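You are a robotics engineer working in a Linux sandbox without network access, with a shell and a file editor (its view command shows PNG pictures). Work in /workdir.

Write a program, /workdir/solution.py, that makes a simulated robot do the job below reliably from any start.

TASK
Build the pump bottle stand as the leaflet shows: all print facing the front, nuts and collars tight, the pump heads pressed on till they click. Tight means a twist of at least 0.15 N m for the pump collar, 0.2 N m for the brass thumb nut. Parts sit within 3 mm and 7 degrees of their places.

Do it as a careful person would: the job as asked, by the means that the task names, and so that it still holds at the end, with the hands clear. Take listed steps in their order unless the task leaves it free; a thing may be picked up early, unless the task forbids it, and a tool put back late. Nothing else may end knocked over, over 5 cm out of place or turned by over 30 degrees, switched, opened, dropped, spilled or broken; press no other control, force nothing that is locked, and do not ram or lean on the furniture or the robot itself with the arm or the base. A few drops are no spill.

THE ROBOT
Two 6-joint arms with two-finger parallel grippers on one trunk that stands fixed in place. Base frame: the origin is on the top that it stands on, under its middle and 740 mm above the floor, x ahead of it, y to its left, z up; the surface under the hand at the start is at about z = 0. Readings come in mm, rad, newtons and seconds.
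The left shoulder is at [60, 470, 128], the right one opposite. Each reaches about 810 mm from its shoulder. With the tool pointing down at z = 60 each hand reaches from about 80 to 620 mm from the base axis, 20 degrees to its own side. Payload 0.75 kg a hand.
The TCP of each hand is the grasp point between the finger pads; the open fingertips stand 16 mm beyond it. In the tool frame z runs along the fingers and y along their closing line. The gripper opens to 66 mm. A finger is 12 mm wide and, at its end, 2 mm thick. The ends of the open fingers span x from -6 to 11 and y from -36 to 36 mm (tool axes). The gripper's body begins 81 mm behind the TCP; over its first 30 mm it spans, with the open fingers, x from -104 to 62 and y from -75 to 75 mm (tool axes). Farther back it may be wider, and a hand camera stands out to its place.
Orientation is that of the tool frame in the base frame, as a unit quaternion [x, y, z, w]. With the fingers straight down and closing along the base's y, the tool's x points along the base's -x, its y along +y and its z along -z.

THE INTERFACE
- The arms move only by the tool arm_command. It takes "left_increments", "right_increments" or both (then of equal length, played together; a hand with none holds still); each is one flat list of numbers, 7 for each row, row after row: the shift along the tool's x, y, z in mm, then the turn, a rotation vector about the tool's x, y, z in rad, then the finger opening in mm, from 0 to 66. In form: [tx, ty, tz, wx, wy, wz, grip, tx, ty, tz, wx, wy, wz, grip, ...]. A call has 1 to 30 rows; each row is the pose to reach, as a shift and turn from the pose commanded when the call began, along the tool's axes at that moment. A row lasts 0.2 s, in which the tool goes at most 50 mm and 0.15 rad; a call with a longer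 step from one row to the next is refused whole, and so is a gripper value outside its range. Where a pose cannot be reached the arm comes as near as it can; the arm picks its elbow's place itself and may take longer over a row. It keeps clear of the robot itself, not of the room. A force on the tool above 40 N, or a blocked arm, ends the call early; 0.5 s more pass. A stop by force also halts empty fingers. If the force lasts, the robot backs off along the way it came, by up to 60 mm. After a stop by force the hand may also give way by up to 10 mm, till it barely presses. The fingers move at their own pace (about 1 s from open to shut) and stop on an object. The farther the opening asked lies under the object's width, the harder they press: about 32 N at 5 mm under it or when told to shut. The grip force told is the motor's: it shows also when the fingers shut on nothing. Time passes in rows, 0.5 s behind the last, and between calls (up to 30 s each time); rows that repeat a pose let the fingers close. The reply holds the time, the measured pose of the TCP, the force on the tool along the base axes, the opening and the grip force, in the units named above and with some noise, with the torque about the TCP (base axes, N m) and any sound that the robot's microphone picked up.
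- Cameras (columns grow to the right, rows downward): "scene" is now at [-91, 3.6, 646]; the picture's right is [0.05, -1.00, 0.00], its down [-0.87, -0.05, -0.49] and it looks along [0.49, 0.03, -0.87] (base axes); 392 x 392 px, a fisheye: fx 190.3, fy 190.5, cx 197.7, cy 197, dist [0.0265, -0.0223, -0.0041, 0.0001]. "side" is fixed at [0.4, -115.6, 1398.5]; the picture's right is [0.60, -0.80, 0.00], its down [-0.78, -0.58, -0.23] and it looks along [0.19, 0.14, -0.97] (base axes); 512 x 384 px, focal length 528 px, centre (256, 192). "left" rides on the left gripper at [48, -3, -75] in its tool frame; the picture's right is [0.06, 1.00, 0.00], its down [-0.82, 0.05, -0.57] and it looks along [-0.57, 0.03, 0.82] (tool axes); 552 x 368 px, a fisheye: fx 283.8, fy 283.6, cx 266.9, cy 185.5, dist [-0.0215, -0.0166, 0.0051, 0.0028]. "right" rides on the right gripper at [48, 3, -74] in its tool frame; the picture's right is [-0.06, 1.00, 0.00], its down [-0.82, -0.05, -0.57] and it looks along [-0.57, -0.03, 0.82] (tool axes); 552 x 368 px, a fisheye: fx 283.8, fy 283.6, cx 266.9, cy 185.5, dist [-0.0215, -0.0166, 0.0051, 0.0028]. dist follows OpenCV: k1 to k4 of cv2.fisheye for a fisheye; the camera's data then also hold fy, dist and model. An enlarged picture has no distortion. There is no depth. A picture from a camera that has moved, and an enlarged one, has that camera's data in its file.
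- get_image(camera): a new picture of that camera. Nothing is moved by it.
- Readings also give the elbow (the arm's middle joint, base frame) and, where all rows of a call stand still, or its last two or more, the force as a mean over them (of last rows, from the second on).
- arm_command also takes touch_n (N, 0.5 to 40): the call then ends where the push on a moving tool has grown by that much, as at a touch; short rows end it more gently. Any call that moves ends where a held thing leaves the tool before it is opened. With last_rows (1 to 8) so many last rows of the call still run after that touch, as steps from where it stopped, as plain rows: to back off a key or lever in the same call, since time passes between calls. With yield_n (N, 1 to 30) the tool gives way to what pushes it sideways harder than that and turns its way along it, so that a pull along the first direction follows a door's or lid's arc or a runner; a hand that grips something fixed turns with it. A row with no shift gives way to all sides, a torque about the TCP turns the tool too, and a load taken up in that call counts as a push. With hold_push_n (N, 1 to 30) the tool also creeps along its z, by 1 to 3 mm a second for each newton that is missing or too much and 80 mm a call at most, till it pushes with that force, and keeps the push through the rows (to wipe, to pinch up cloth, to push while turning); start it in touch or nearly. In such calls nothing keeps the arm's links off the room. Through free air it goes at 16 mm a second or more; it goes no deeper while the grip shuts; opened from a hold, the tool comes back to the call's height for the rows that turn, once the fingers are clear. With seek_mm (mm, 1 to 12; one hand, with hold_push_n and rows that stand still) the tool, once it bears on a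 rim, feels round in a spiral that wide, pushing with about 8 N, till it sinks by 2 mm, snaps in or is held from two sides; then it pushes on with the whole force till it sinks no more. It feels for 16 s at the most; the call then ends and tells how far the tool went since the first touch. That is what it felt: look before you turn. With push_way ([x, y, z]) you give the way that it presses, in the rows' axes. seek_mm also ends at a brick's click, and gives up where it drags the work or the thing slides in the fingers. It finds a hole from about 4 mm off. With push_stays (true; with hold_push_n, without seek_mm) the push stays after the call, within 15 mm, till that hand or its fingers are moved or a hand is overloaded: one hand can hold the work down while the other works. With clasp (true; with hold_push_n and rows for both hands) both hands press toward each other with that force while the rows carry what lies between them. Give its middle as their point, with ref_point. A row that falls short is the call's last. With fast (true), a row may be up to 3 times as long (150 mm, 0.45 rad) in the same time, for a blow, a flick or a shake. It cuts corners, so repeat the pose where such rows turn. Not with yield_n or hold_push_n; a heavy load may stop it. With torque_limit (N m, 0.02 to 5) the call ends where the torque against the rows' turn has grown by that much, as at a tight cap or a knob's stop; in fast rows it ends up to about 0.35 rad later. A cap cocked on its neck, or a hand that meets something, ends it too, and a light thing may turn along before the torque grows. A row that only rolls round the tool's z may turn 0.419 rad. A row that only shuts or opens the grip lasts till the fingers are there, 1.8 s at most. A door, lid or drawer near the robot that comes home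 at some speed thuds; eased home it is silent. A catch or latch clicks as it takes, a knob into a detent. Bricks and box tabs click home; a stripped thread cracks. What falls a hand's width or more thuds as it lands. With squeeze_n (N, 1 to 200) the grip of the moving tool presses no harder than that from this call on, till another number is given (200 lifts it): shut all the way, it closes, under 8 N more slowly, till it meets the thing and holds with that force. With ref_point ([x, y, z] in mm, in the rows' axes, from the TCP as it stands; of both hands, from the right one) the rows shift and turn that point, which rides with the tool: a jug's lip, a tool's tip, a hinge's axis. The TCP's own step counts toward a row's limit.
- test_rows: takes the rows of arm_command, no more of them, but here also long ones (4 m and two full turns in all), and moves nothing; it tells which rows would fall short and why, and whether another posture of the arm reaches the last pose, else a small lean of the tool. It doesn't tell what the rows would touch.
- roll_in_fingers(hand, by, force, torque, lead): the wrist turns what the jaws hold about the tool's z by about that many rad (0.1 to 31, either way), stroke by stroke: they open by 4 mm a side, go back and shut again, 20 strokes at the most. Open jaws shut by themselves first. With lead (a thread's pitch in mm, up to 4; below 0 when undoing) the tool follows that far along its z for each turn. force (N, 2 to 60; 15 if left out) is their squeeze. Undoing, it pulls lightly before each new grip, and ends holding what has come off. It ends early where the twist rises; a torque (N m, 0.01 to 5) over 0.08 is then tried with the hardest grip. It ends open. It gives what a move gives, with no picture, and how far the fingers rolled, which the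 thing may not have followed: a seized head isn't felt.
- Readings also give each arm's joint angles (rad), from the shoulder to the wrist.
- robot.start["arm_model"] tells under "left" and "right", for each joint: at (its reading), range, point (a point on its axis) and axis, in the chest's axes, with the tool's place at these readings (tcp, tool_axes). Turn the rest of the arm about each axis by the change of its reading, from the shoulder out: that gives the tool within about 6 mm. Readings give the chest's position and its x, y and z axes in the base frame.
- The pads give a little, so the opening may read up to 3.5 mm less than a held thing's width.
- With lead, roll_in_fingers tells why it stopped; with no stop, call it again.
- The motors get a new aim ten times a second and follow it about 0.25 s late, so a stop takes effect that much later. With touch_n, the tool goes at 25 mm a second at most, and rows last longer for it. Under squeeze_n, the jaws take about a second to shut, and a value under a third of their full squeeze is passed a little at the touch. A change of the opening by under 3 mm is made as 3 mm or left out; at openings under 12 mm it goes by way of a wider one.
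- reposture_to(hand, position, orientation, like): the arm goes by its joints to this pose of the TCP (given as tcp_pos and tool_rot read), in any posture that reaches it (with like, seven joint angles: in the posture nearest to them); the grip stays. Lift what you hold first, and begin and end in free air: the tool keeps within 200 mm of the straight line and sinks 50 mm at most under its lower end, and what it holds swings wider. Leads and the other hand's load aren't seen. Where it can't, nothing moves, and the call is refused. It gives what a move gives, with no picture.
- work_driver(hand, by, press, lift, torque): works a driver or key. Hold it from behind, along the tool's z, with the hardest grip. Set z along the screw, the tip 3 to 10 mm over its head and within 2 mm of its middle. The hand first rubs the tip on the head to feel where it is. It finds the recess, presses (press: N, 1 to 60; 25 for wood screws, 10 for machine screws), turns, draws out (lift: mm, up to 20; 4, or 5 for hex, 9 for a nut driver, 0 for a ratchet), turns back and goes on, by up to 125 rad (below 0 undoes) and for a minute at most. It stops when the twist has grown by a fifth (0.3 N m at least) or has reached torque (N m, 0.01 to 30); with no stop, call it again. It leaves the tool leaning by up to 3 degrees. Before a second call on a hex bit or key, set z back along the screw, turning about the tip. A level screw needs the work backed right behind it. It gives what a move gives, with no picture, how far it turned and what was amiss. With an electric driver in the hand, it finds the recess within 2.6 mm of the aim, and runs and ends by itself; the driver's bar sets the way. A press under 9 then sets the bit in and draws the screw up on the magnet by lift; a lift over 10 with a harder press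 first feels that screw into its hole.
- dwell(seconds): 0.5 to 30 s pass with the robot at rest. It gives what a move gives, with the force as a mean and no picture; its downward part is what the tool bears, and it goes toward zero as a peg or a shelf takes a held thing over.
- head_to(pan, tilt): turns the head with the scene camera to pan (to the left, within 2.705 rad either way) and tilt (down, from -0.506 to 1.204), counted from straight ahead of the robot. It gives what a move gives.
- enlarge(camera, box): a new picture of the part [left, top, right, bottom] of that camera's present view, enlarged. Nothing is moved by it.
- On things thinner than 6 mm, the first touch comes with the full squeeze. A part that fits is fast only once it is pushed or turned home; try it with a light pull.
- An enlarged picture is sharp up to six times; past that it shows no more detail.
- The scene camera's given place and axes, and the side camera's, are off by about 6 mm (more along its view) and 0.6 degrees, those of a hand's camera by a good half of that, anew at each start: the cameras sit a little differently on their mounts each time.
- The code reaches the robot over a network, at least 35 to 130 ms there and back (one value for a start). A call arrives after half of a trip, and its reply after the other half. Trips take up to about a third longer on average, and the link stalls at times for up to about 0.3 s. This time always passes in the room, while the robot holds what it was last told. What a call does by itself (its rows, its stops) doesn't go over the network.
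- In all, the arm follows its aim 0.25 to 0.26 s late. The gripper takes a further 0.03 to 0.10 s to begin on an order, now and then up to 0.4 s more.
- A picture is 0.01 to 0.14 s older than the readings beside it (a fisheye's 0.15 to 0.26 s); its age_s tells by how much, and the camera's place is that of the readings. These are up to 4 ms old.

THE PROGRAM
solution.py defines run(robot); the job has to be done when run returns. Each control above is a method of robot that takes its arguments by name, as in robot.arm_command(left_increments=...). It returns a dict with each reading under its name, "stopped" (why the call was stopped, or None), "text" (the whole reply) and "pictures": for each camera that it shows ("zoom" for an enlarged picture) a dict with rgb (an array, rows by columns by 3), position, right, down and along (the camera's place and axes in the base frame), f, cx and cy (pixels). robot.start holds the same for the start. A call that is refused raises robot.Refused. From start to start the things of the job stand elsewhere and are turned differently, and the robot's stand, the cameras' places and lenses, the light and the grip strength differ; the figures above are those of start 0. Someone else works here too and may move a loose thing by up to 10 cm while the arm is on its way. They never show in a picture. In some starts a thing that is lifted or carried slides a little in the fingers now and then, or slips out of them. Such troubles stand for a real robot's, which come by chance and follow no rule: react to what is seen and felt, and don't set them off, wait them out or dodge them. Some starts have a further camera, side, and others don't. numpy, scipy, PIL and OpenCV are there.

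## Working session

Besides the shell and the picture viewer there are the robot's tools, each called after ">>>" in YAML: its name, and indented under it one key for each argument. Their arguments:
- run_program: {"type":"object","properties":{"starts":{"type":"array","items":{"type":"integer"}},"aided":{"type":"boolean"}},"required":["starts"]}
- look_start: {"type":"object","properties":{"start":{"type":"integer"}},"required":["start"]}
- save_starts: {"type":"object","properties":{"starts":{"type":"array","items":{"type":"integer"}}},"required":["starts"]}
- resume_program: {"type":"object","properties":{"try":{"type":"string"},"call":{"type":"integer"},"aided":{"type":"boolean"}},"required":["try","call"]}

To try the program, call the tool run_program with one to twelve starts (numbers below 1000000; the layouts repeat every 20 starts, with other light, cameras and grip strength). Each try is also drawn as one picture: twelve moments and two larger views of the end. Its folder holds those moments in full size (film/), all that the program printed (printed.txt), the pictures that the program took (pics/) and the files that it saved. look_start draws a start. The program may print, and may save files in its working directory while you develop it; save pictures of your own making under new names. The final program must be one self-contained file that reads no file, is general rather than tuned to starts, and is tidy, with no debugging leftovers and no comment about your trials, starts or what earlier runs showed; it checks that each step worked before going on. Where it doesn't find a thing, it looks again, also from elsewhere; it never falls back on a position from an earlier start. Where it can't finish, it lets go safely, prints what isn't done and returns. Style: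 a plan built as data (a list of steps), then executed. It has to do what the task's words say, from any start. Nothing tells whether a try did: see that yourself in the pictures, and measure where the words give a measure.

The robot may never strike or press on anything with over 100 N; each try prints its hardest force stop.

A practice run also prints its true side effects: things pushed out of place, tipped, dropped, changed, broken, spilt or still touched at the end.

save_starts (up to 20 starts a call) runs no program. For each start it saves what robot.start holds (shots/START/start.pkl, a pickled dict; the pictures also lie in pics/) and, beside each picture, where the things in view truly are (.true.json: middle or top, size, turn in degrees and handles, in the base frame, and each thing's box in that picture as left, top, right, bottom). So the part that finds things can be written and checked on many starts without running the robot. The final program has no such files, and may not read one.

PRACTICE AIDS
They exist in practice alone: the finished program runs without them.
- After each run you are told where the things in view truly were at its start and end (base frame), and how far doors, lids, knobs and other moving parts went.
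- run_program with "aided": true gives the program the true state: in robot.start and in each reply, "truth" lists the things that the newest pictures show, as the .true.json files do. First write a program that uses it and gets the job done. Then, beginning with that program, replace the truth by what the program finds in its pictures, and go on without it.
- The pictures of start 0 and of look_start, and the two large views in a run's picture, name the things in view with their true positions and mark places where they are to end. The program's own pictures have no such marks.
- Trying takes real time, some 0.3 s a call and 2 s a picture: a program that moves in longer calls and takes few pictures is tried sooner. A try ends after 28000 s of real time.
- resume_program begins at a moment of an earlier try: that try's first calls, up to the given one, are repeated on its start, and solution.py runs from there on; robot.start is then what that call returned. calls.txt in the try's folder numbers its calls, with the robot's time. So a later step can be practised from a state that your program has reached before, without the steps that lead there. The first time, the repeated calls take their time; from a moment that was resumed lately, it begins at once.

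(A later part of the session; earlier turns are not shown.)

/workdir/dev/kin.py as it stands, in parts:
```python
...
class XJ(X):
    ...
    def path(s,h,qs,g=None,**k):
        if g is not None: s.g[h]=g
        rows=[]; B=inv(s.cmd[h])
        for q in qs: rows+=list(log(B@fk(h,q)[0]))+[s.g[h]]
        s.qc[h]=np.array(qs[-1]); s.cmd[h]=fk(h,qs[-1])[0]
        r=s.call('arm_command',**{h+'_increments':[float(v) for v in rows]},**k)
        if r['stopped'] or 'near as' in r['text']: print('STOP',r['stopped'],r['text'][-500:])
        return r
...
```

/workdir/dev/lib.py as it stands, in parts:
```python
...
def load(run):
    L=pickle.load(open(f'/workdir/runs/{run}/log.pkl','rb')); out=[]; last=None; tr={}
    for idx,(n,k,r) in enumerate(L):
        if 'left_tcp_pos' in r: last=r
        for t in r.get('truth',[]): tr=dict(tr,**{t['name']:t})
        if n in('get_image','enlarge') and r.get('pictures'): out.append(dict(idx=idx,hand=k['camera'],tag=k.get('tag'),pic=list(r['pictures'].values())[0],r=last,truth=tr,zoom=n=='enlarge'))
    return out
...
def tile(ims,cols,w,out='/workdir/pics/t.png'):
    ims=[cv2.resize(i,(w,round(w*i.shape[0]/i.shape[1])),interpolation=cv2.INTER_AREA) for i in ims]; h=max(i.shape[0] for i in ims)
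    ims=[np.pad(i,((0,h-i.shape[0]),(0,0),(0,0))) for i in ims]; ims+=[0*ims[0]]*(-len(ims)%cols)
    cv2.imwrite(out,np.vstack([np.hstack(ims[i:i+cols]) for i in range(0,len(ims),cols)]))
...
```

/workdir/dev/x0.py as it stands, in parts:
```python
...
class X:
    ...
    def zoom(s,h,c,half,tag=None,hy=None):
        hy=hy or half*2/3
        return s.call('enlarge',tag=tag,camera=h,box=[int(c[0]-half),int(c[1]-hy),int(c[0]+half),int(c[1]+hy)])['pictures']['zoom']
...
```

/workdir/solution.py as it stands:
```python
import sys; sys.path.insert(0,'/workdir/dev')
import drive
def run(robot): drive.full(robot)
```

View /workdir/pics/t.png

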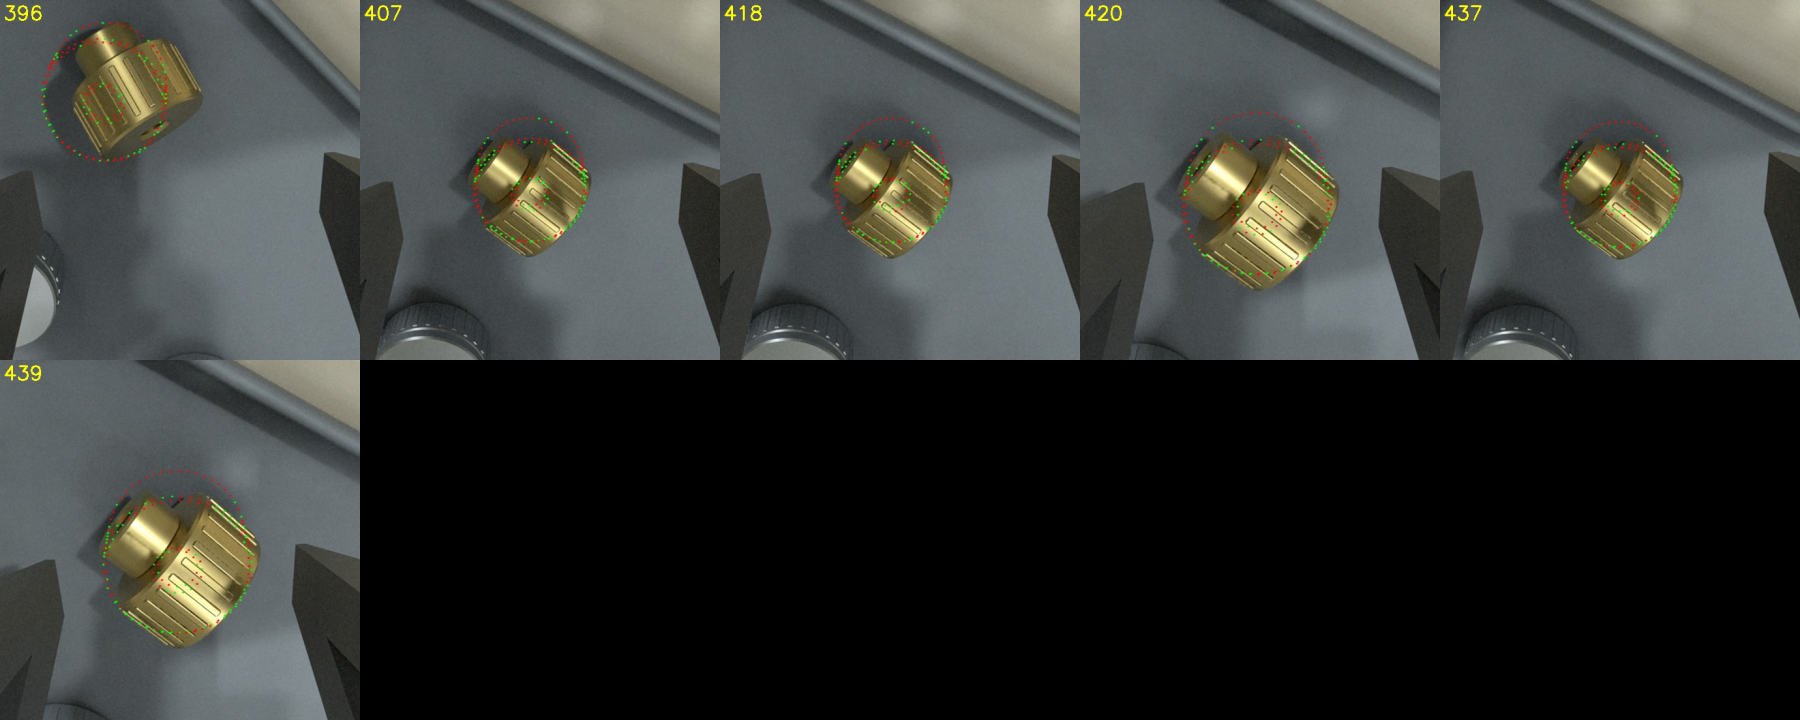

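```bash
cd /workdir; python3 -c "
import sys; sys.path.insert(0,'dev')
from lib import *
import json
ims=[]
for r in ('216','224'):
    fs=[f for f in sorted(glob.glob(f'runs/050_start{r}/pics/*zoom.png')) if (lambda d:600<d['position'][2]<700 and d['cx']<100)(json.load(open(f[:-4]+'.json')))]
    print(fs)
    for f in fs[:3]: ims.append(cv2.imread(f)[100:330,30:330])
tile(ims,3,600)
"; sed -n '/== 8 left/,/regrip/p' runs/050_start216/log.txt | cut -c1-150 | head -12;  sed -n '/== 8 left/,/regrip/p' runs/050_start224/log.txt | grep -v 'spot.*\(pump\|rack\)'| cut -c1-150 | head -22
```

```text
['runs/050_start216/pics/008_zoom.png', 'runs/050_start216/pics/450_zoom.png', 'runs/050_start216/pics/462_zoom.png', 'runs/050_start216/pics/482_zoom.png', 'runs/050_start216/pics/498_zoom.png', 'runs/050_start216/pics/515_zoom.png']
['runs/050_start224/pics/008_zoom.png', 'runs/050_start224/pics/458_zoom.png', 'runs/050_start224/pics/588_zoom.png', 'runs/050_start224/pics/600_zoom.png', 'runs/050_start224/pics/611_zoom.png', 'runs/050_start224/pics/623_zoom.png', 'runs/050_start224/pics/634_zoom.png']
== 8 left thumb nut call 291 t=624 real 1139 cpu 125
   [296] see left thumb nut: ok 0.94 s2.5 d=[-1.  -0.3 -2.3] [-0.3  0.2 -0. ]
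   [298] see left thumb nut: ok 0.98 s0.6 d=[ 0.  -0.4 -0.1] [ 0.  0. -0.]
   [298] settle True 3 calls miss [ 0.1 -1.8 -1.2] -> [-0.7 -0.4 -1.4] 0.1deg strain 4.6
   [302] settle True 0 calls miss [-0.8  0.5 -1.2] -> [-0.8  0.5 -1.2] 0.4deg strain 1.5
   [303] grip 0 -> 23.5 force 27.8
   [305] see left thumb nut (held): ok 0.98 s0.7 d=[0.  0.1 0.7] [-0.3 -0.2  0. ]
   [308] see left thumb nut (held): ok 0.93 s0.2 d=[0. 0. 0.] [ 0.  -0.1  0. ]
   [309] see stand: ok 0.86/0.86 s2.2 d=[-0.5  1.5 -0.3] [0.4 0.1 0.1]
   [311] see left thumb nut (held): ok 0.91 s0.2 d=[ 0.  -0.  -0.1] [ 0. -0.  0.]
   [312] see stand: ok 0.88 s1.0 d=[ 0.3  0.1 -0.2] [0.1 0.  0.1]
   [312] settle True 2 calls miss [-0.9  0.6  1.1] -> [-0.4  0.1  1.7] 0.4deg strain 3.5
== 8 left thumb nut call 398 t=799 real 1481 cpu 148
   [403] see left thumb nut: FAIL 0.07/0.11 s1.0 d=[-7.5 -1.4 -0.2] [-0.  0.  0.]
left thumb nut: the left thumb nut is not where it was seen
!! recover [403] [('left', 49.0, None), ('right', 43.8, None)] 
   [408] recovered False None |  | bottle stand [241.0, 11.0, 62.0] y160.0 t0
   [411] spot left thumb nut (array([ 251.06, -231.  ,    3.3 ]), 0, 1)
   [411] spot right thumb nut (array([ 237.25, -349.25,    2.96]), 0, 0)
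   [414] see left thumb nut: ok 0.95 s2.2 d=[ 3.6  0.5 -0.9] [-0.7  0.4 -0. ]
   [416] see left thumb nut: ok 0.98 s1.4 d=[-0.5 -0.   0.4] [-0.  0. -0.]
   [416] settle True 5 calls miss [-0.5  1.5  0.5] -> [-0.9 -1.2  0.1] 0.3deg strain 4.8
   [422] settle True 1 calls miss [-0.9 -1.5 -2.3] -> [-0.3 -0.5  0. ] 0.3deg strain 2.1
   [424] grip 0 -> 23.5 force 24.4
   [426] see left thumb nut (held): ok 0.97 s0.4 d=[-0.   0.3  0.4] [-0.1 -0.1 -0. ]
   [429] see left thumb nut (held): ok 0.94/0.94 s1.7 d=[ 0.2  0.2 -3. ] [-0.2 -0.5 -0. ]
   [430] see stand: ok 0.79/0.79 s3.2 d=[ 0.8 -1.1 -1.3] [-0.3 -0.1 -0.2]
   [432] see left thumb nut (held): ok 0.94 s0.4 d=[ 0.  -0.  -0.1] [ 0.  -0.1 -0. ]
   [433] see stand: ok 0.83 s3.6 d=[-0.2  0.7 -0.4] [ 0.4 -0.1  0.2]
   [433] settle True 7 calls miss [-0.4  0.7 -2.1] -> [ 0.4 -0.6  1.5] 0.3deg strain 7.0
   [441] sink True [ 0.44 -0.53  5.68] [-2.7 -1.9  9.3]
   [444] grip 36 -> 35.5 force 0.0
   [446] grip 37 -> 35.5 force 0.0
   [448] see stand: ok 0.60/0.60 s1.0 d=[ 0.1 -0.6  0.4] [-0.1 -0.1 -0.2]
```

View /workdir/pics/t.png

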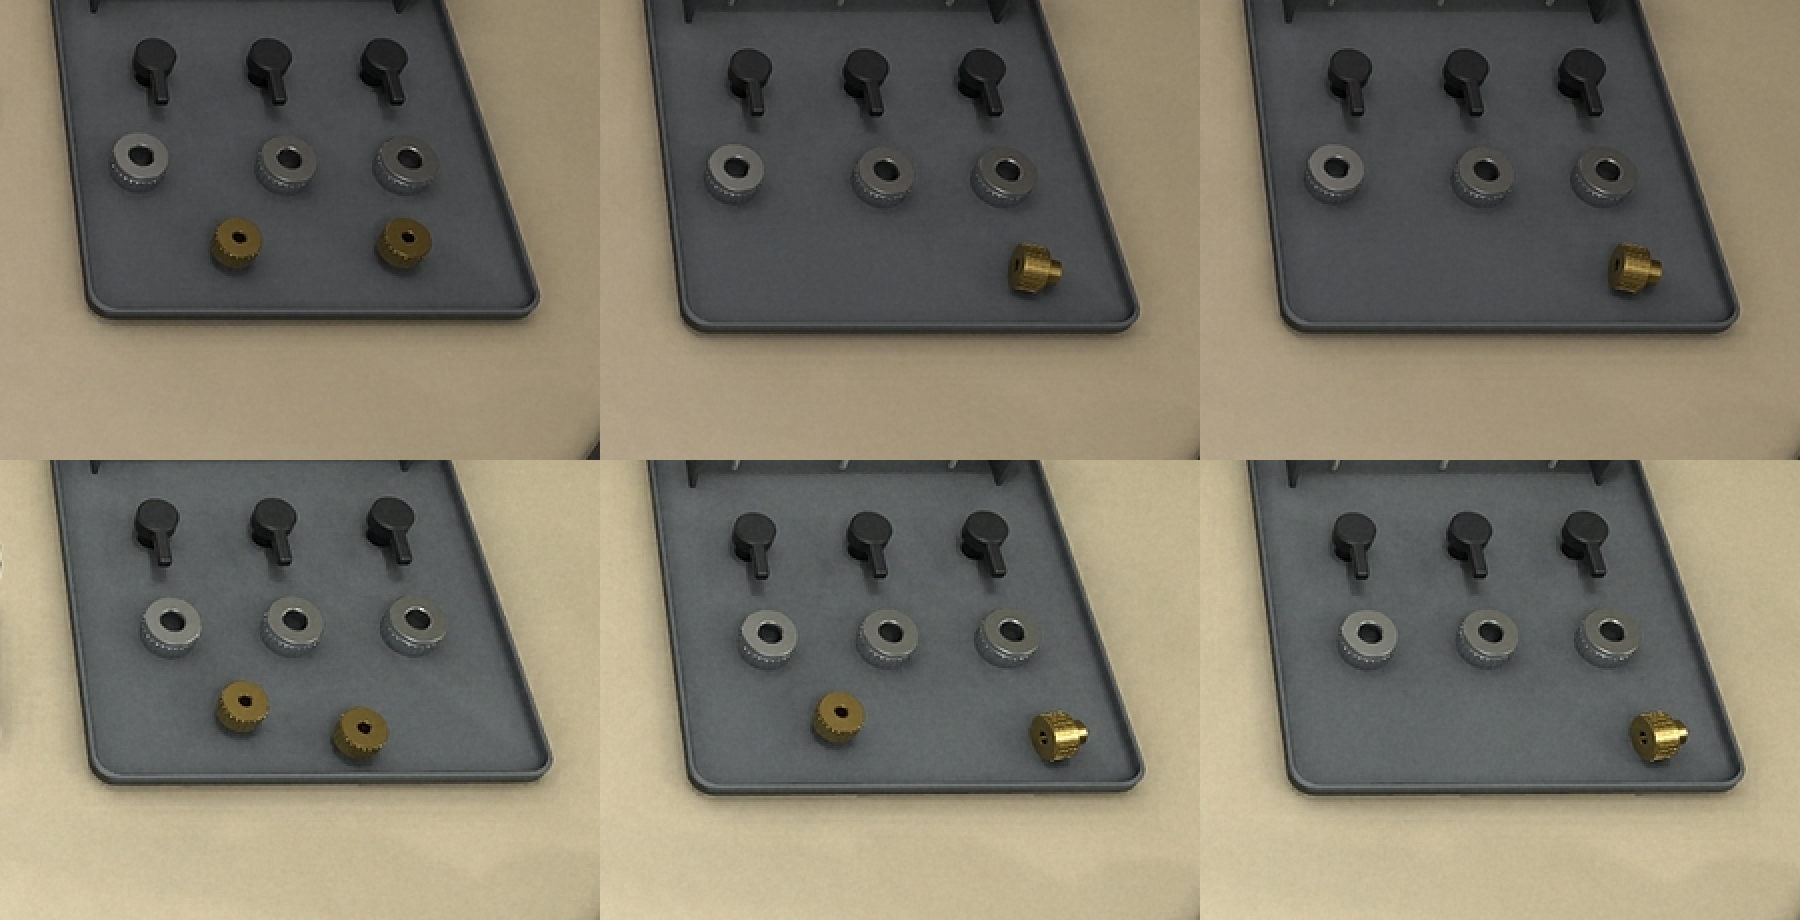

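```bash
cd /workdir; sed -n '/== 7 lock/,/recovered/p' runs/050_start217/log.txt | cut -c1-200 | head -40; sed -n '/recovered/,+12p' runs/050_start217/log.txt | cut -c1-170 | head -14; echo; sed -n '/== 7 lock/,$p' runs/050_start218/log.txt | grep -v held | cut -c1-150 | head -42; grep -h 'CONFIRM locking' runs/050*/log.txt | cut -c1-90
```

```text
== 7 locking bar call 249 t=538 real 1038 cpu 130
   [253] see locking bar: ok 0.93 s1.2 d=[-0.1  1.5 -0.4] [0.1 0.1 0.3]
   [255] see locking bar: ok 0.82/0.82 s0.6 d=[-0.1  0.2  0. ] [ 0.  -0.  -0.2]
   [255] settle True 2 calls miss [-1.5  2.3 -1.1] -> [ 0. -0. -0.] 0.2deg strain 2.8
   [258] settle True 4 calls miss [-1.6  0.7 -1.7] -> [ 0.7 -0.6  1.5] 0.1deg strain 2.7
   [263] grip 0 -> 37.0 force 32.7
   [265] see locking bar (held): ok 0.97 s0.6 d=[ 0.4 -0.   0.4] [ 0.3 -0.  -0.2]
   [268] see locking bar (held): ok 0.82/0.82/0.82/0.82 s0.4 d=[-0. -0. -0.] [ 0.1  0.1 -0. ]
   [269] see stand: ok 0.89 s2.6 d=[-1.2  2.1  1.2] [ 0.4  0.1 -0. ]
   [269] see shampoo bottle: ok 0.95 s0.5 d=[-0.1  0.1  0.1] [-0. -0. -0.]
   [269] see conditioner bottle: ok 0.99 s1.5 d=[0.2 0.2 0.3] [0.3 0.1 0. ]
   [269] see body wash bottle: ok 0.92 s3.5 d=[-0.1  0.2  1.2] [ 0.4 -0.1 -0.2]
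   [271] see locking bar (held): ok 0.83/0.83/0.84/0.84 s0.3 d=[ 0.1  0.  -0. ] [0. 0. 0.]
   [272] see stand: ok 1.00 s1.0 d=[ 0.  -0.2 -0.1] [-0.   0.  -0.2]
   [272] settle True 3 calls miss [-0.2  1.3  1.2] -> [ 0.3 -0.3  2.1] 0.2deg strain 5.9
   [276] sink False [-1.29  1.24 18.95] [ 1.6 -4.8 14. ]
   [278] see locking bar (held): ok 0.83/0.83/0.83/0.83 s1.1 d=[-0.1 -0.   0.3] [ 0.1 -0.4 -0. ]
   [279] see stand: ok 0.95 s2.8 d=[ 0.6  1.8 -0.9] [ 0.  -0.2  0.1]
   [279] see shampoo bottle: ok 1.00 s0.5 d=[-0.   0.2  0. ] [-0.1 -0.  -0. ]
   [279] see conditioner bottle: ok 0.99 s0.8 d=[0.1 0.2 0.1] [ 0.1 -0.1 -0.2]
   [279] see body wash bottle: ok 0.94 s1.2 d=[0.1 0.2 0.1] [ 0.1 -0.1 -0.3]
   [281] see locking bar (held): ok 0.89 s0.4 d=[0.2 0.  0.1] [-0.1 -0.1 -0. ]
   [282] see stand: ok 1.00 s1.9 d=[ 0.1 -1.4 -0.4] [-0.1 -0.  -0.1]
   [282] settle True 3 calls miss [-0.7  0.8  1. ] -> [-0.2  0.8  2.2] 0.1deg strain 4.9
   [289] sink False [-1.72  1.52 12.36] [-1.6  7.7  7.2]
   [291] see locking bar (held): ok 0.43/0.84/0.84/0.84 s3.4 d=[ 0.2 -0.   0.1] [ 0.  -6.8  0.2]
   [292] see stand: ok 0.96 s3.1 d=[-0.4  2.   0.6] [ 0.1 -0.   0.3]
   [292] see shampoo bottle: ok 0.95 s0.6 d=[-0.   0.2  0. ] [-0.1  0.  -0. ]
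   [292] see conditioner bottle: ok 0.99 s0.7 d=[-0.1  0.   0.2] [ 0.1 -0.  -0.2]
   [292] see body wash bottle: ok 0.99 s1.4 d=[-0.3  0.1 -0.1] [-0.   0.1 -0.5]
   [294] see locking bar (held): ok 0.87/0.88/0.88/0.89 s0.7 d=[ 0.3 -0.  -0. ] [-0.1  0.1 -0. ]
   [295] see stand: FAIL 0.00 s0.0 d=[ 0.  0. -0.] [ 0. -0. -0.]
   [295] settle True 0 calls miss [-0.2 -0.5 -0.4] -> [-0.2 -0.5 -0.4] 0.2deg strain 1.5
   [297] sink True [-0.41  0.08  2.44] [ 0.7 -4.9 14. ]
   [299] grip 49 -> 48.8 force 0.1
   [301] see stand: ok 0.92 s2.1 d=[ 0.6 -0.1  0.2] [ 0.1 -0.   0.3]
   [301] see shampoo bottle: ok 0.94 s1.1 d=[ 0.2 -0.2  0.2] [ 0.1  0.2 -0.4]
   [301] see conditioner bottle: ok 0.89 s1.1 d=[ 0.  -0.1  0.3] [-0.   0.1 -0. ]
   [301] see locking bar: ok 0.77/0.79 s2.3 d=[1.3 0.  1.4] [-1.5 -1.8 -0.6]
   [301] CONFIRM locking bar False [1.2 0.  3.8] tilt 2.3 yaw -0.6 | locking bar [242.0, 7.0, 111.0] y-21.0 t0 | bottle stand [242.0, 8.0, 62.0] y159.0 t0
   [308] recovered [239.31   9.41 116.38] stand | locking bar [242.0, 7.0, 111.0] y-21.0 t0 | bottle stand [242.0, 8.0, 62.0] y159.0 t0
   [312] see locking bar: ok 0.79/0.79 s1.0 d=[ 0.7 -0.1  0.4] [-0.4 -0.1 -0.1]
   [314] see locking bar: ok 0.69/0.68 s2.3 d=[ 0.9  0.3 -0.8] [-0.2  0.1  0.1]
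   [314] settle True 0 calls miss [-0.6  0.8 -0.8] -> [-0.6  0.8 -0.8] 0.4deg strain 0.9
   [315] settle True 7 calls miss [-1.2  1.1  0.8] -> [ 0.6 -0.5 -1.5] 0.2deg strain 4.8
   [323] grip 0 -> 21.8 force 32.6
locking bar: the grip on the locking bar failed
!! recover [323] [('left', 21.8, None), ('right', 43.6, None)] locking bar [242.0, 7.0, 111.0] y-21.0 t0
   [325] grip 34 -> 33.7 force 0.1
   [331] see stand: ok 0.86/0.86 s1.2 d=[-0.4  0.   0.2] [-0.1  0.1  0.1]
   [331] see shampoo bottle: ok 0.95 s0.9 d=[-0.1  0.4  0.2] [ 0.1  0.  -0. ]
   [331] see conditioner bottle: ok 0.72 s0.4 d=[-0.2  0.1  0. ] [-0.   0.1 -0. ]
   [331] see body wash bottle: ok 0.79 s1.3 d=[-0.1  0.  -0.4] [-0.   0.1 -0.3]
   [331] recovered [238.54   9.9  117.06] stand | locking bar [242.0, 7.0, 111.0] y-21.0 t0 | bottle stand [242.0, 8.0, 62.0] y159.0 t0

== 7 locking bar call 276 t=633 real 1227 cpu 210
   [280] see locking bar: ok 0.98 s2.0 d=[ 0.   2.  -1.2] [ 0.2 -0.2  0.3]
   [282] see locking bar: ok 0.93 s1.6 d=[-0.1 -0.2  0.3] [ 0.  -0.2 -0.2]
   [282] settle True 0 calls miss [0.1 0.9 1.2] -> [0.1 0.9 1.2] 0.5deg strain 1.3
   [283] settle True 0 calls miss [1.  0.6 0. ] -> [1.  0.6 0. ] 0.2deg strain 1.1
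   [284] grip 0 -> 36.9 force 28.5
   [290] see stand: ok 0.86/0.87 s2.4 d=[-0.   2.2 -0.1] [ 0.3 -0.1 -0.1]
   [290] see shampoo bottle: ok 1.00 s0.6 d=[-0.1  0.1  0.1] [-0.1 -0.  -0.1]
   [290] see conditioner bottle: ok 0.95 s2.1 d=[0.3 0.3 0.4] [ 0.5 -0.1  0.1]
   [290] see body wash bottle: ok 0.98 s1.3 d=[-0.   0.4  0.3] [-0.  -0.  -0.1]
   [293] settle True 6 calls miss [1.2 0.8 1.7] -> [-0.1 -0.7 -0.2] 0.3deg strain 6.0
   [300] sink False [-0.76  2.62 19.52] [ 2.1 -2.5 13.2]
   [303] see stand: ok 0.85/0.84 s1.4 d=[0.1 1.1 0.7] [ 0.1 -0.  -0.1]
   [303] see shampoo bottle: ok 1.00 s0.9 d=[ 0.2  0.1 -0.1] [0.  0.1 0. ]
   [303] see conditioner bottle: ok 0.94 s1.4 d=[-0.1  0.4  0.3] [ 0.2 -0.1  0.2]
   [303] see body wash bottle: ok 0.95 s0.6 d=[ 0.1 -0.   0. ] [ 0.1 -0.  -0.1]
   [306] settle True 1 calls miss [-1.5 -0.9 -1.5] -> [ 0.5 -0.3 -0.6] 0.3deg strain 1.7
   [308] sink False [-0.31  1.14 19.42] [ 4.4 -9.9 17.4]
   [311] see stand: ok 0.88 s1.0 d=[0.  1.  0.3] [ 0.1  0.  -0. ]
   [311] see shampoo bottle: ok 1.00 s0.8 d=[ 0.2  0.3 -0.1] [0. 0. 0.]
   [311] see conditioner bottle: ok 0.91 s1.2 d=[-0.1  0.3  0.2] [ 0.2 -0.   0.1]
   [311] see body wash bottle: ok 0.98 s0.7 d=[-0.1  0.1  0.1] [-0.   0.1  0.2]
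   [314] settle True 0 calls miss [ 0.3 -0.3 -1.5] -> [ 0.3 -0.3 -1.5] 0.2deg strain 0.8
   [315] sink False [ 0.02  0.58 19.74] [-0.9  1.1 10.9]
   [318] see stand: ok 0.89 s0.8 d=[-0.3  0.1  0.5] [ 0.   0.  -0.1]
   [318] see shampoo bottle: ok 1.00 s0.4 d=[ 0.1  0.2 -0. ] [ 0.1  0.  -0. ]
   [318] see conditioner bottle: ok 0.96 s0.5 d=[-0.1  0.2  0. ] [0.1 0.  0.1]
   [318] see body wash bottle: ok 0.98 s0.3 d=[-0.   0.1  0. ] [-0.   0.   0.1]
   [321] settle True 8 calls miss [-0.9 -0.8  0.9] -> [ 0.3 -1.  -0.7] 0.2deg strain 6.1
   [330] sink False [-0.33 -0.62 18.96] [ 1.7 -3.5 15.3]
locking bar: the locking bar does not go in
!! recover [330] [('left', 36.9, 'locking bar'), ('right', 43.7, None)] locking bar [249.0, 10.0, 132.0] y-20.0 t2
   [336] recovered [250.96 599.85 267.02] left | locking bar [260.0, 600.0, 269.0] y-1.0 t2 | bottle stand [248.0, 8.0, 62.0] y159.0 t0
   [339] see stand: ok 0.90 s2.2 d=[-0.3  0.4 -0.3] [ 0.1 -0.  -0.6]
   [339] see conditioner bottle: ok 0.95 s1.4 d=[-0.   0.4  0.2] [0.3 0.1 0.3]
   [339] see body wash bottle: ok 0.96 s2.1 d=[-0.1  0.8  0.2] [-0.1  0.1  0.3]
   [342] settle True 5 calls miss [ 0.3 -0.3 -2.2] -> [ 0.2 -0.7  0.2] 0.2deg strain 2.5
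   [348] sink False [-0.04  1.59 19.48] [ 2.9 -9.  17.9]
   [351] see stand: ok 0.88 s0.9 d=[0.1 0.8 0.1] [ 0.1 -0.  -0. ]
   [351] see shampoo bottle: ok 1.00 s2.1 d=[-0.2 -0.2  0.1] [ 0.4 -0.2 -0. ]
   [351] see conditioner bottle: ok 0.96 s0.5 d=[-0.   0.2 -0. ] [0.1 0.1 0.1]
   [351] see body wash bottle: ok 0.98 s0.8 d=[0.1 0.1 0.1] [ 0.  -0.1  0.4]
   [250] CONFIRM locking bar True [ 0.9  0.8 -0.9] tilt 0.5 yaw 0.0 | locking bar [244.0, 
   [253] CONFIRM locking bar True [-0.7 -1.2  0.3] tilt 0.8 yaw -0.4 | locking bar [244.0,
   [301] CONFIRM locking bar True [-1.9  0.1  2.6] tilt 2.3 yaw -0.2 | locking bar [246.0,
   [332] CONFIRM locking bar True [-0.5  1.8 -0.3] tilt 0.6 yaw 0.4 | locking bar [242.0, 
   [294] CONFIRM locking bar True [-0.1 -0.5  0.2] tilt 0.5 yaw 0.0 | locking bar [245.0, 
   [292] CONFIRM locking bar True [-0.3 -0.1 -0.3] tilt 0.9 yaw -0.2 | locking bar [234.0,
   [291] CONFIRM locking bar True [-0.   0.  -0.7] tilt 0.3 yaw -0.3 | locking bar [242.0,
   [301] CONFIRM locking bar False [1.2 0.  3.8] tilt 2.3 yaw -0.6 | locking bar [242.0, 7
   [297] CONFIRM locking bar True [ 0.5  0.7 -0.3] tilt 0.8 yaw -0.3 | locking bar [246.0,
   [398] CONFIRM locking bar True [ 0.3  0.5 -0.5] tilt 0.5 yaw 0.2 | locking bar [241.0, 
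   [257] CONFIRM locking bar True [ 1.5 -0.7  0.7] tilt 1.0 yaw -0.4 | locking bar [239.0,
```

```bash
cd /workdir; ls; wc -l src/*; cat dev/make.sh; cat dev/drive.py
```

```text
dev
pics
runs
shots
solution.py
src
start0
   83 src/p1_geometry.py
  119 src/p2_shape.py
  153 src/p3_parts.py
  154 src/p4_view.py
   68 src/p5_belief.py
   78 src/p6_kin.py
  250 src/p7_arm.py
  296 src/p8_world.py
  630 src/p9_job.py
 1831 total
#!/bin/sh
cat /workdir/src/p*.py > ${1:-/workdir/solution.py}
"""dev driver: runs the plan with logging, overlays and checkpoints"""
import sys; sys.path.insert(0,'/workdir/dev')
import lib,io,traceback,json
from lib import *
class Robo:
    def __init__(s,robot,n=0): s._r=robot; s.start=robot.start; s.Refused=robot.Refused; s.n=n; s.t=0; s.truth=[]
    def __getattr__(s,name):
        def f(**k):
            r=getattr(s._r,name)(**k); s.n+=1; s.t=r.get('time_s',s.t)
            if r.get('truth'): s.truth=r['truth']
            txt=r['text']
            if r.get('stopped') or name in('roll_in_fingers',) or 'click' in txt.lower() or 'thud' in txt.lower() or 'out of reach' in txt or 'sound' in txt.lower() or 'hear' in txt.lower():
                keep=[l for l in txt.split('\n') if not l.startswith(('left_','right_','chest','head ','time_s'))]
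                print(f'   [{s.n}] !',' | '.join(l for l in keep if 'joints allow' not in l)[:300])
            return r
        return f
T0=time.time()
STATE=dict(robot=None,fits=[],k=0)
_match=Eyes.match; _measure=Eyes.measure; _settle=Arm.settle; _grip=Arm.set_grip
def match(self,view,shape,nominal,keys,screens,*a):
    before=nominal(); fit=_match(self,view,shape,nominal,keys,screens,*a); STATE['fits'].append((view,shape,screens,fit,before)); return fit
def measure(self,view,thing,*doubts):
    STATE['fits']=[]; ok=_measure(self,view,thing,*doubts); F=[f for f in STATE['fits'] if f[3]]; n=STATE['robot'].n
    if not F: return ok
    view,shape,screens,fit,before=([f for f in F if f[3].mean is self.belief.mean] or [max(F,key=lambda f:f[3].share)])[0]
    d=inv(before)@fit.seen
    if view.arm or not ok or STATE.get('all'):
        print(f'   [{n}] see {thing.name}{" (held)" if isinstance(thing.parent,Arm) else ""}: {"ok" if ok else "FAIL"} {"/".join("%.2f"%f[3].share for f in F)} s{fit.surprise:.1f} d={d[:3,3].round(1)} {(untwist(d)[3:]/DEG).round(1)}')
        os.makedirs('ov',exist_ok=True); STATE['k']+=1
        cv2.imwrite(f'ov/{n:04d}_{STATE["k"]:03d}.jpg',draw(view,shape,fit.seen,screens),[cv2.IMWRITE_JPEG_QUALITY,90])
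    return ok
def settle(self,T,point=(0,0,0),*a,**k):
    n=STATE['robot'].n; m0=apply(T,point)-apply(self.tool,point); r=_settle(self,T,point,*a,**k); m=apply(T,point)-apply(self.tool,point)
    print(f'   [{n}] settle {r} {STATE["robot"].n-n} calls miss {m0.round(1)} -> {m.round(1)} {norm(untwist(inv(T)@self.tool)[3:])/DEG:.1f}deg strain {self.strain():.1f}'); return r
def set_grip(self,o,**k):
    r=_grip(self,o,**k); print(f'   [{STATE["robot"].n}] grip {o:.0f} -> {self.opening:.1f} force {self.reply[self.name+"_grip_force"]}'); return r
Eyes.match=match; Eyes.measure=measure; Arm.settle=settle; Arm.set_grip=set_grip
def named():
    d={k:v for k,v in vars(lib).items() if isinstance(v,Kind)}; d['PLAN']=PLAN; return d
class P(pickle.Pickler):
    def persistent_id(s,o):
        if isinstance(o,Robo): return 'robot'
        if isinstance(o,Kind) or o is PLAN: return [k for k,v in named().items() if v is o][0]
class U(pickle.Unpickler):
    def persistent_load(s,i): return STATE['robot'] if i=='robot' else named()[i]
def checkpoint(b,i):
    os.makedirs('ck',exist_ok=True)
    for v in b.eyes.lenses.values(): v._maps={}
    with open(f'ck/{i}.pkl','wb') as f: P(f).dump((b,b.robot.n))

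def hook(cls,name):
    def deco(f):
        old=getattr(cls,name); setattr(cls,name,lambda self,*a,**k:f(old,self,*a,**k))
    return deco
def N(): return STATE['robot'].n
def truth(word='',near=None,r=40):
    return '; '.join(f"{t['name']} {t['centre']} y{t.get('yaw')} t{t.get('tilt')}" for t in STATE['robot'].truth if word in t['name'] and (near is None or norm(np.array(t['centre'][:2])-near[:2])<r))
def word(step): return {PUMP_BODY:'pump body',PUMP_COLLAR:'collar',PUMP_HEAD:'head'}.get(step.kind,step.name)
@hook(Builder,'carry_out')
def _(old,b,s):
    i=PLAN.index(s); checkpoint(b,i); print(f'== {i} {s.name} call {N()} t={b.robot.t:.0f} real {time.time()-T0:.0f} cpu {time.process_time():.0f}')
    if i>=STATE.get('stop',99): return False
    return old(b,s)
@hook(Builder,'recover')
def _(old,b,s):
    print(f'!! recover [{N()}]',[(a.name,a.opening,a.held and a.held.name) for a in b.arms.values()],truth(word(s))); old(b,s)
    p=b.parts[s.name]; print(f'   [{N()}] recovered', p.known and p.T[:3,3], getattr(p.parent,'name',None),'|',truth(word(s)),'|',truth('stand'))
@hook(Builder,'spot')
def _(old,b,views,part,*a):
    r=old(b,views,part,*a)
    if not r or N()>12 and part.kind is not STAND and STATE.get('was',{}).get(part.name) is None: print(f'   [{N()}] spot',part.name,r and (part.T[:3,3],round(yaw_of(part.T)/DEG),round(tilt_of(part.T)/DEG)))
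    return r
@hook(Builder,'drag_post')
def _(old,b,post,place):
    print(f'   [{N()}] drag',b.stand.T[:2,3],round(yaw_of(b.stand.T)/DEG),post[0],place[:2]); old(b,post,place)
@hook(Builder,'sink')
def _(old,b,arm,s):
    r=old(b,arm,s); print(f'   [{N()}] sink',r,(inv(b.goal(s))@arm.held.T)[:3,3],arm.force); return r
@hook(Builder,'confirm')
def _(old,b,s):
    p=b.parts[s.name]; off=inv(b.goal(s))@p.T
    print(f'   [{N()}] CONFIRM {s.name}',b.sits(s),off[:3,3].round(1),f'tilt {tilt_of(off)/DEG:.1f} yaw {yaw_of(off)/DEG:.1f} |',truth(word(s),p.T[:3,3]),'|',truth('stand')); old(b,s)
@hook(Builder,'regrip')
def _(old,b,arm,s,*a,**k):
    old(b,arm,s,*a,**k); print(f'   [{N()}] regrip gap',b.gap(s).round(1),apply(inv(arm.tool),b.parts[s.name].T[:3,3]),'stand',b.stand.T[:2,3].round(),round(yaw_of(b.stand.T)/DEG,1))
_twist=Arm.twist.fget; TW=[]
def twist_(a): v=_twist(a); TW.append((v,a.aim[5]-a.q[5],a.opening,*a.force)); return v
Arm.twist=property(twist_)
@hook(Builder,'tighten')
def _(old,b,arm,s):
    TW.clear(); r=old(b,arm,s); W=np.array(TW); print(f'   [{N()}] TWISTS {s.name}',r,W[:,0]); print('      lag',(W[:,1]*100).round(1),'open',W[:,2].round(1),'force',W[0,3:],W[-1,3:]); return r
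@hook(Arm,'press')
def _(old,a):
    n=N(); r=old(a); print(f'   [{N()}] PRESS',r,N()-n-1,'steps'); return r
def quiet():
    f=open('log.txt','w',buffering=1); sys.stdout=f
def resume(robot,run,i):
    quiet(); run=os.path.basename(glob.glob(f'/workdir/runs/{run}*')[0])
    R=STATE['robot']=Robo(robot); b,R.n=U(open(f'/workdir/runs/{run}/ck/{i}.pkl','rb')).load(); return b
def steps(b,first,last=19):
    for s in PLAN[first:last]:
        if not b.carry_out(s): return False
    checkpoint(b,last); print(f'== end call {N()} t={b.robot.t:.0f} real {time.time()-T0:.0f}'); return True
def full(robot):
    quiet(); R=STATE['robot']=Robo(robot)
    try: lib.run(R)
    except Exception: traceback.print_exc(file=sys.stdout)
    print(f'== end call {N()} t={R.t:.0f} real {time.time()-T0:.0f} cpu {time.process_time():.0f}')
```

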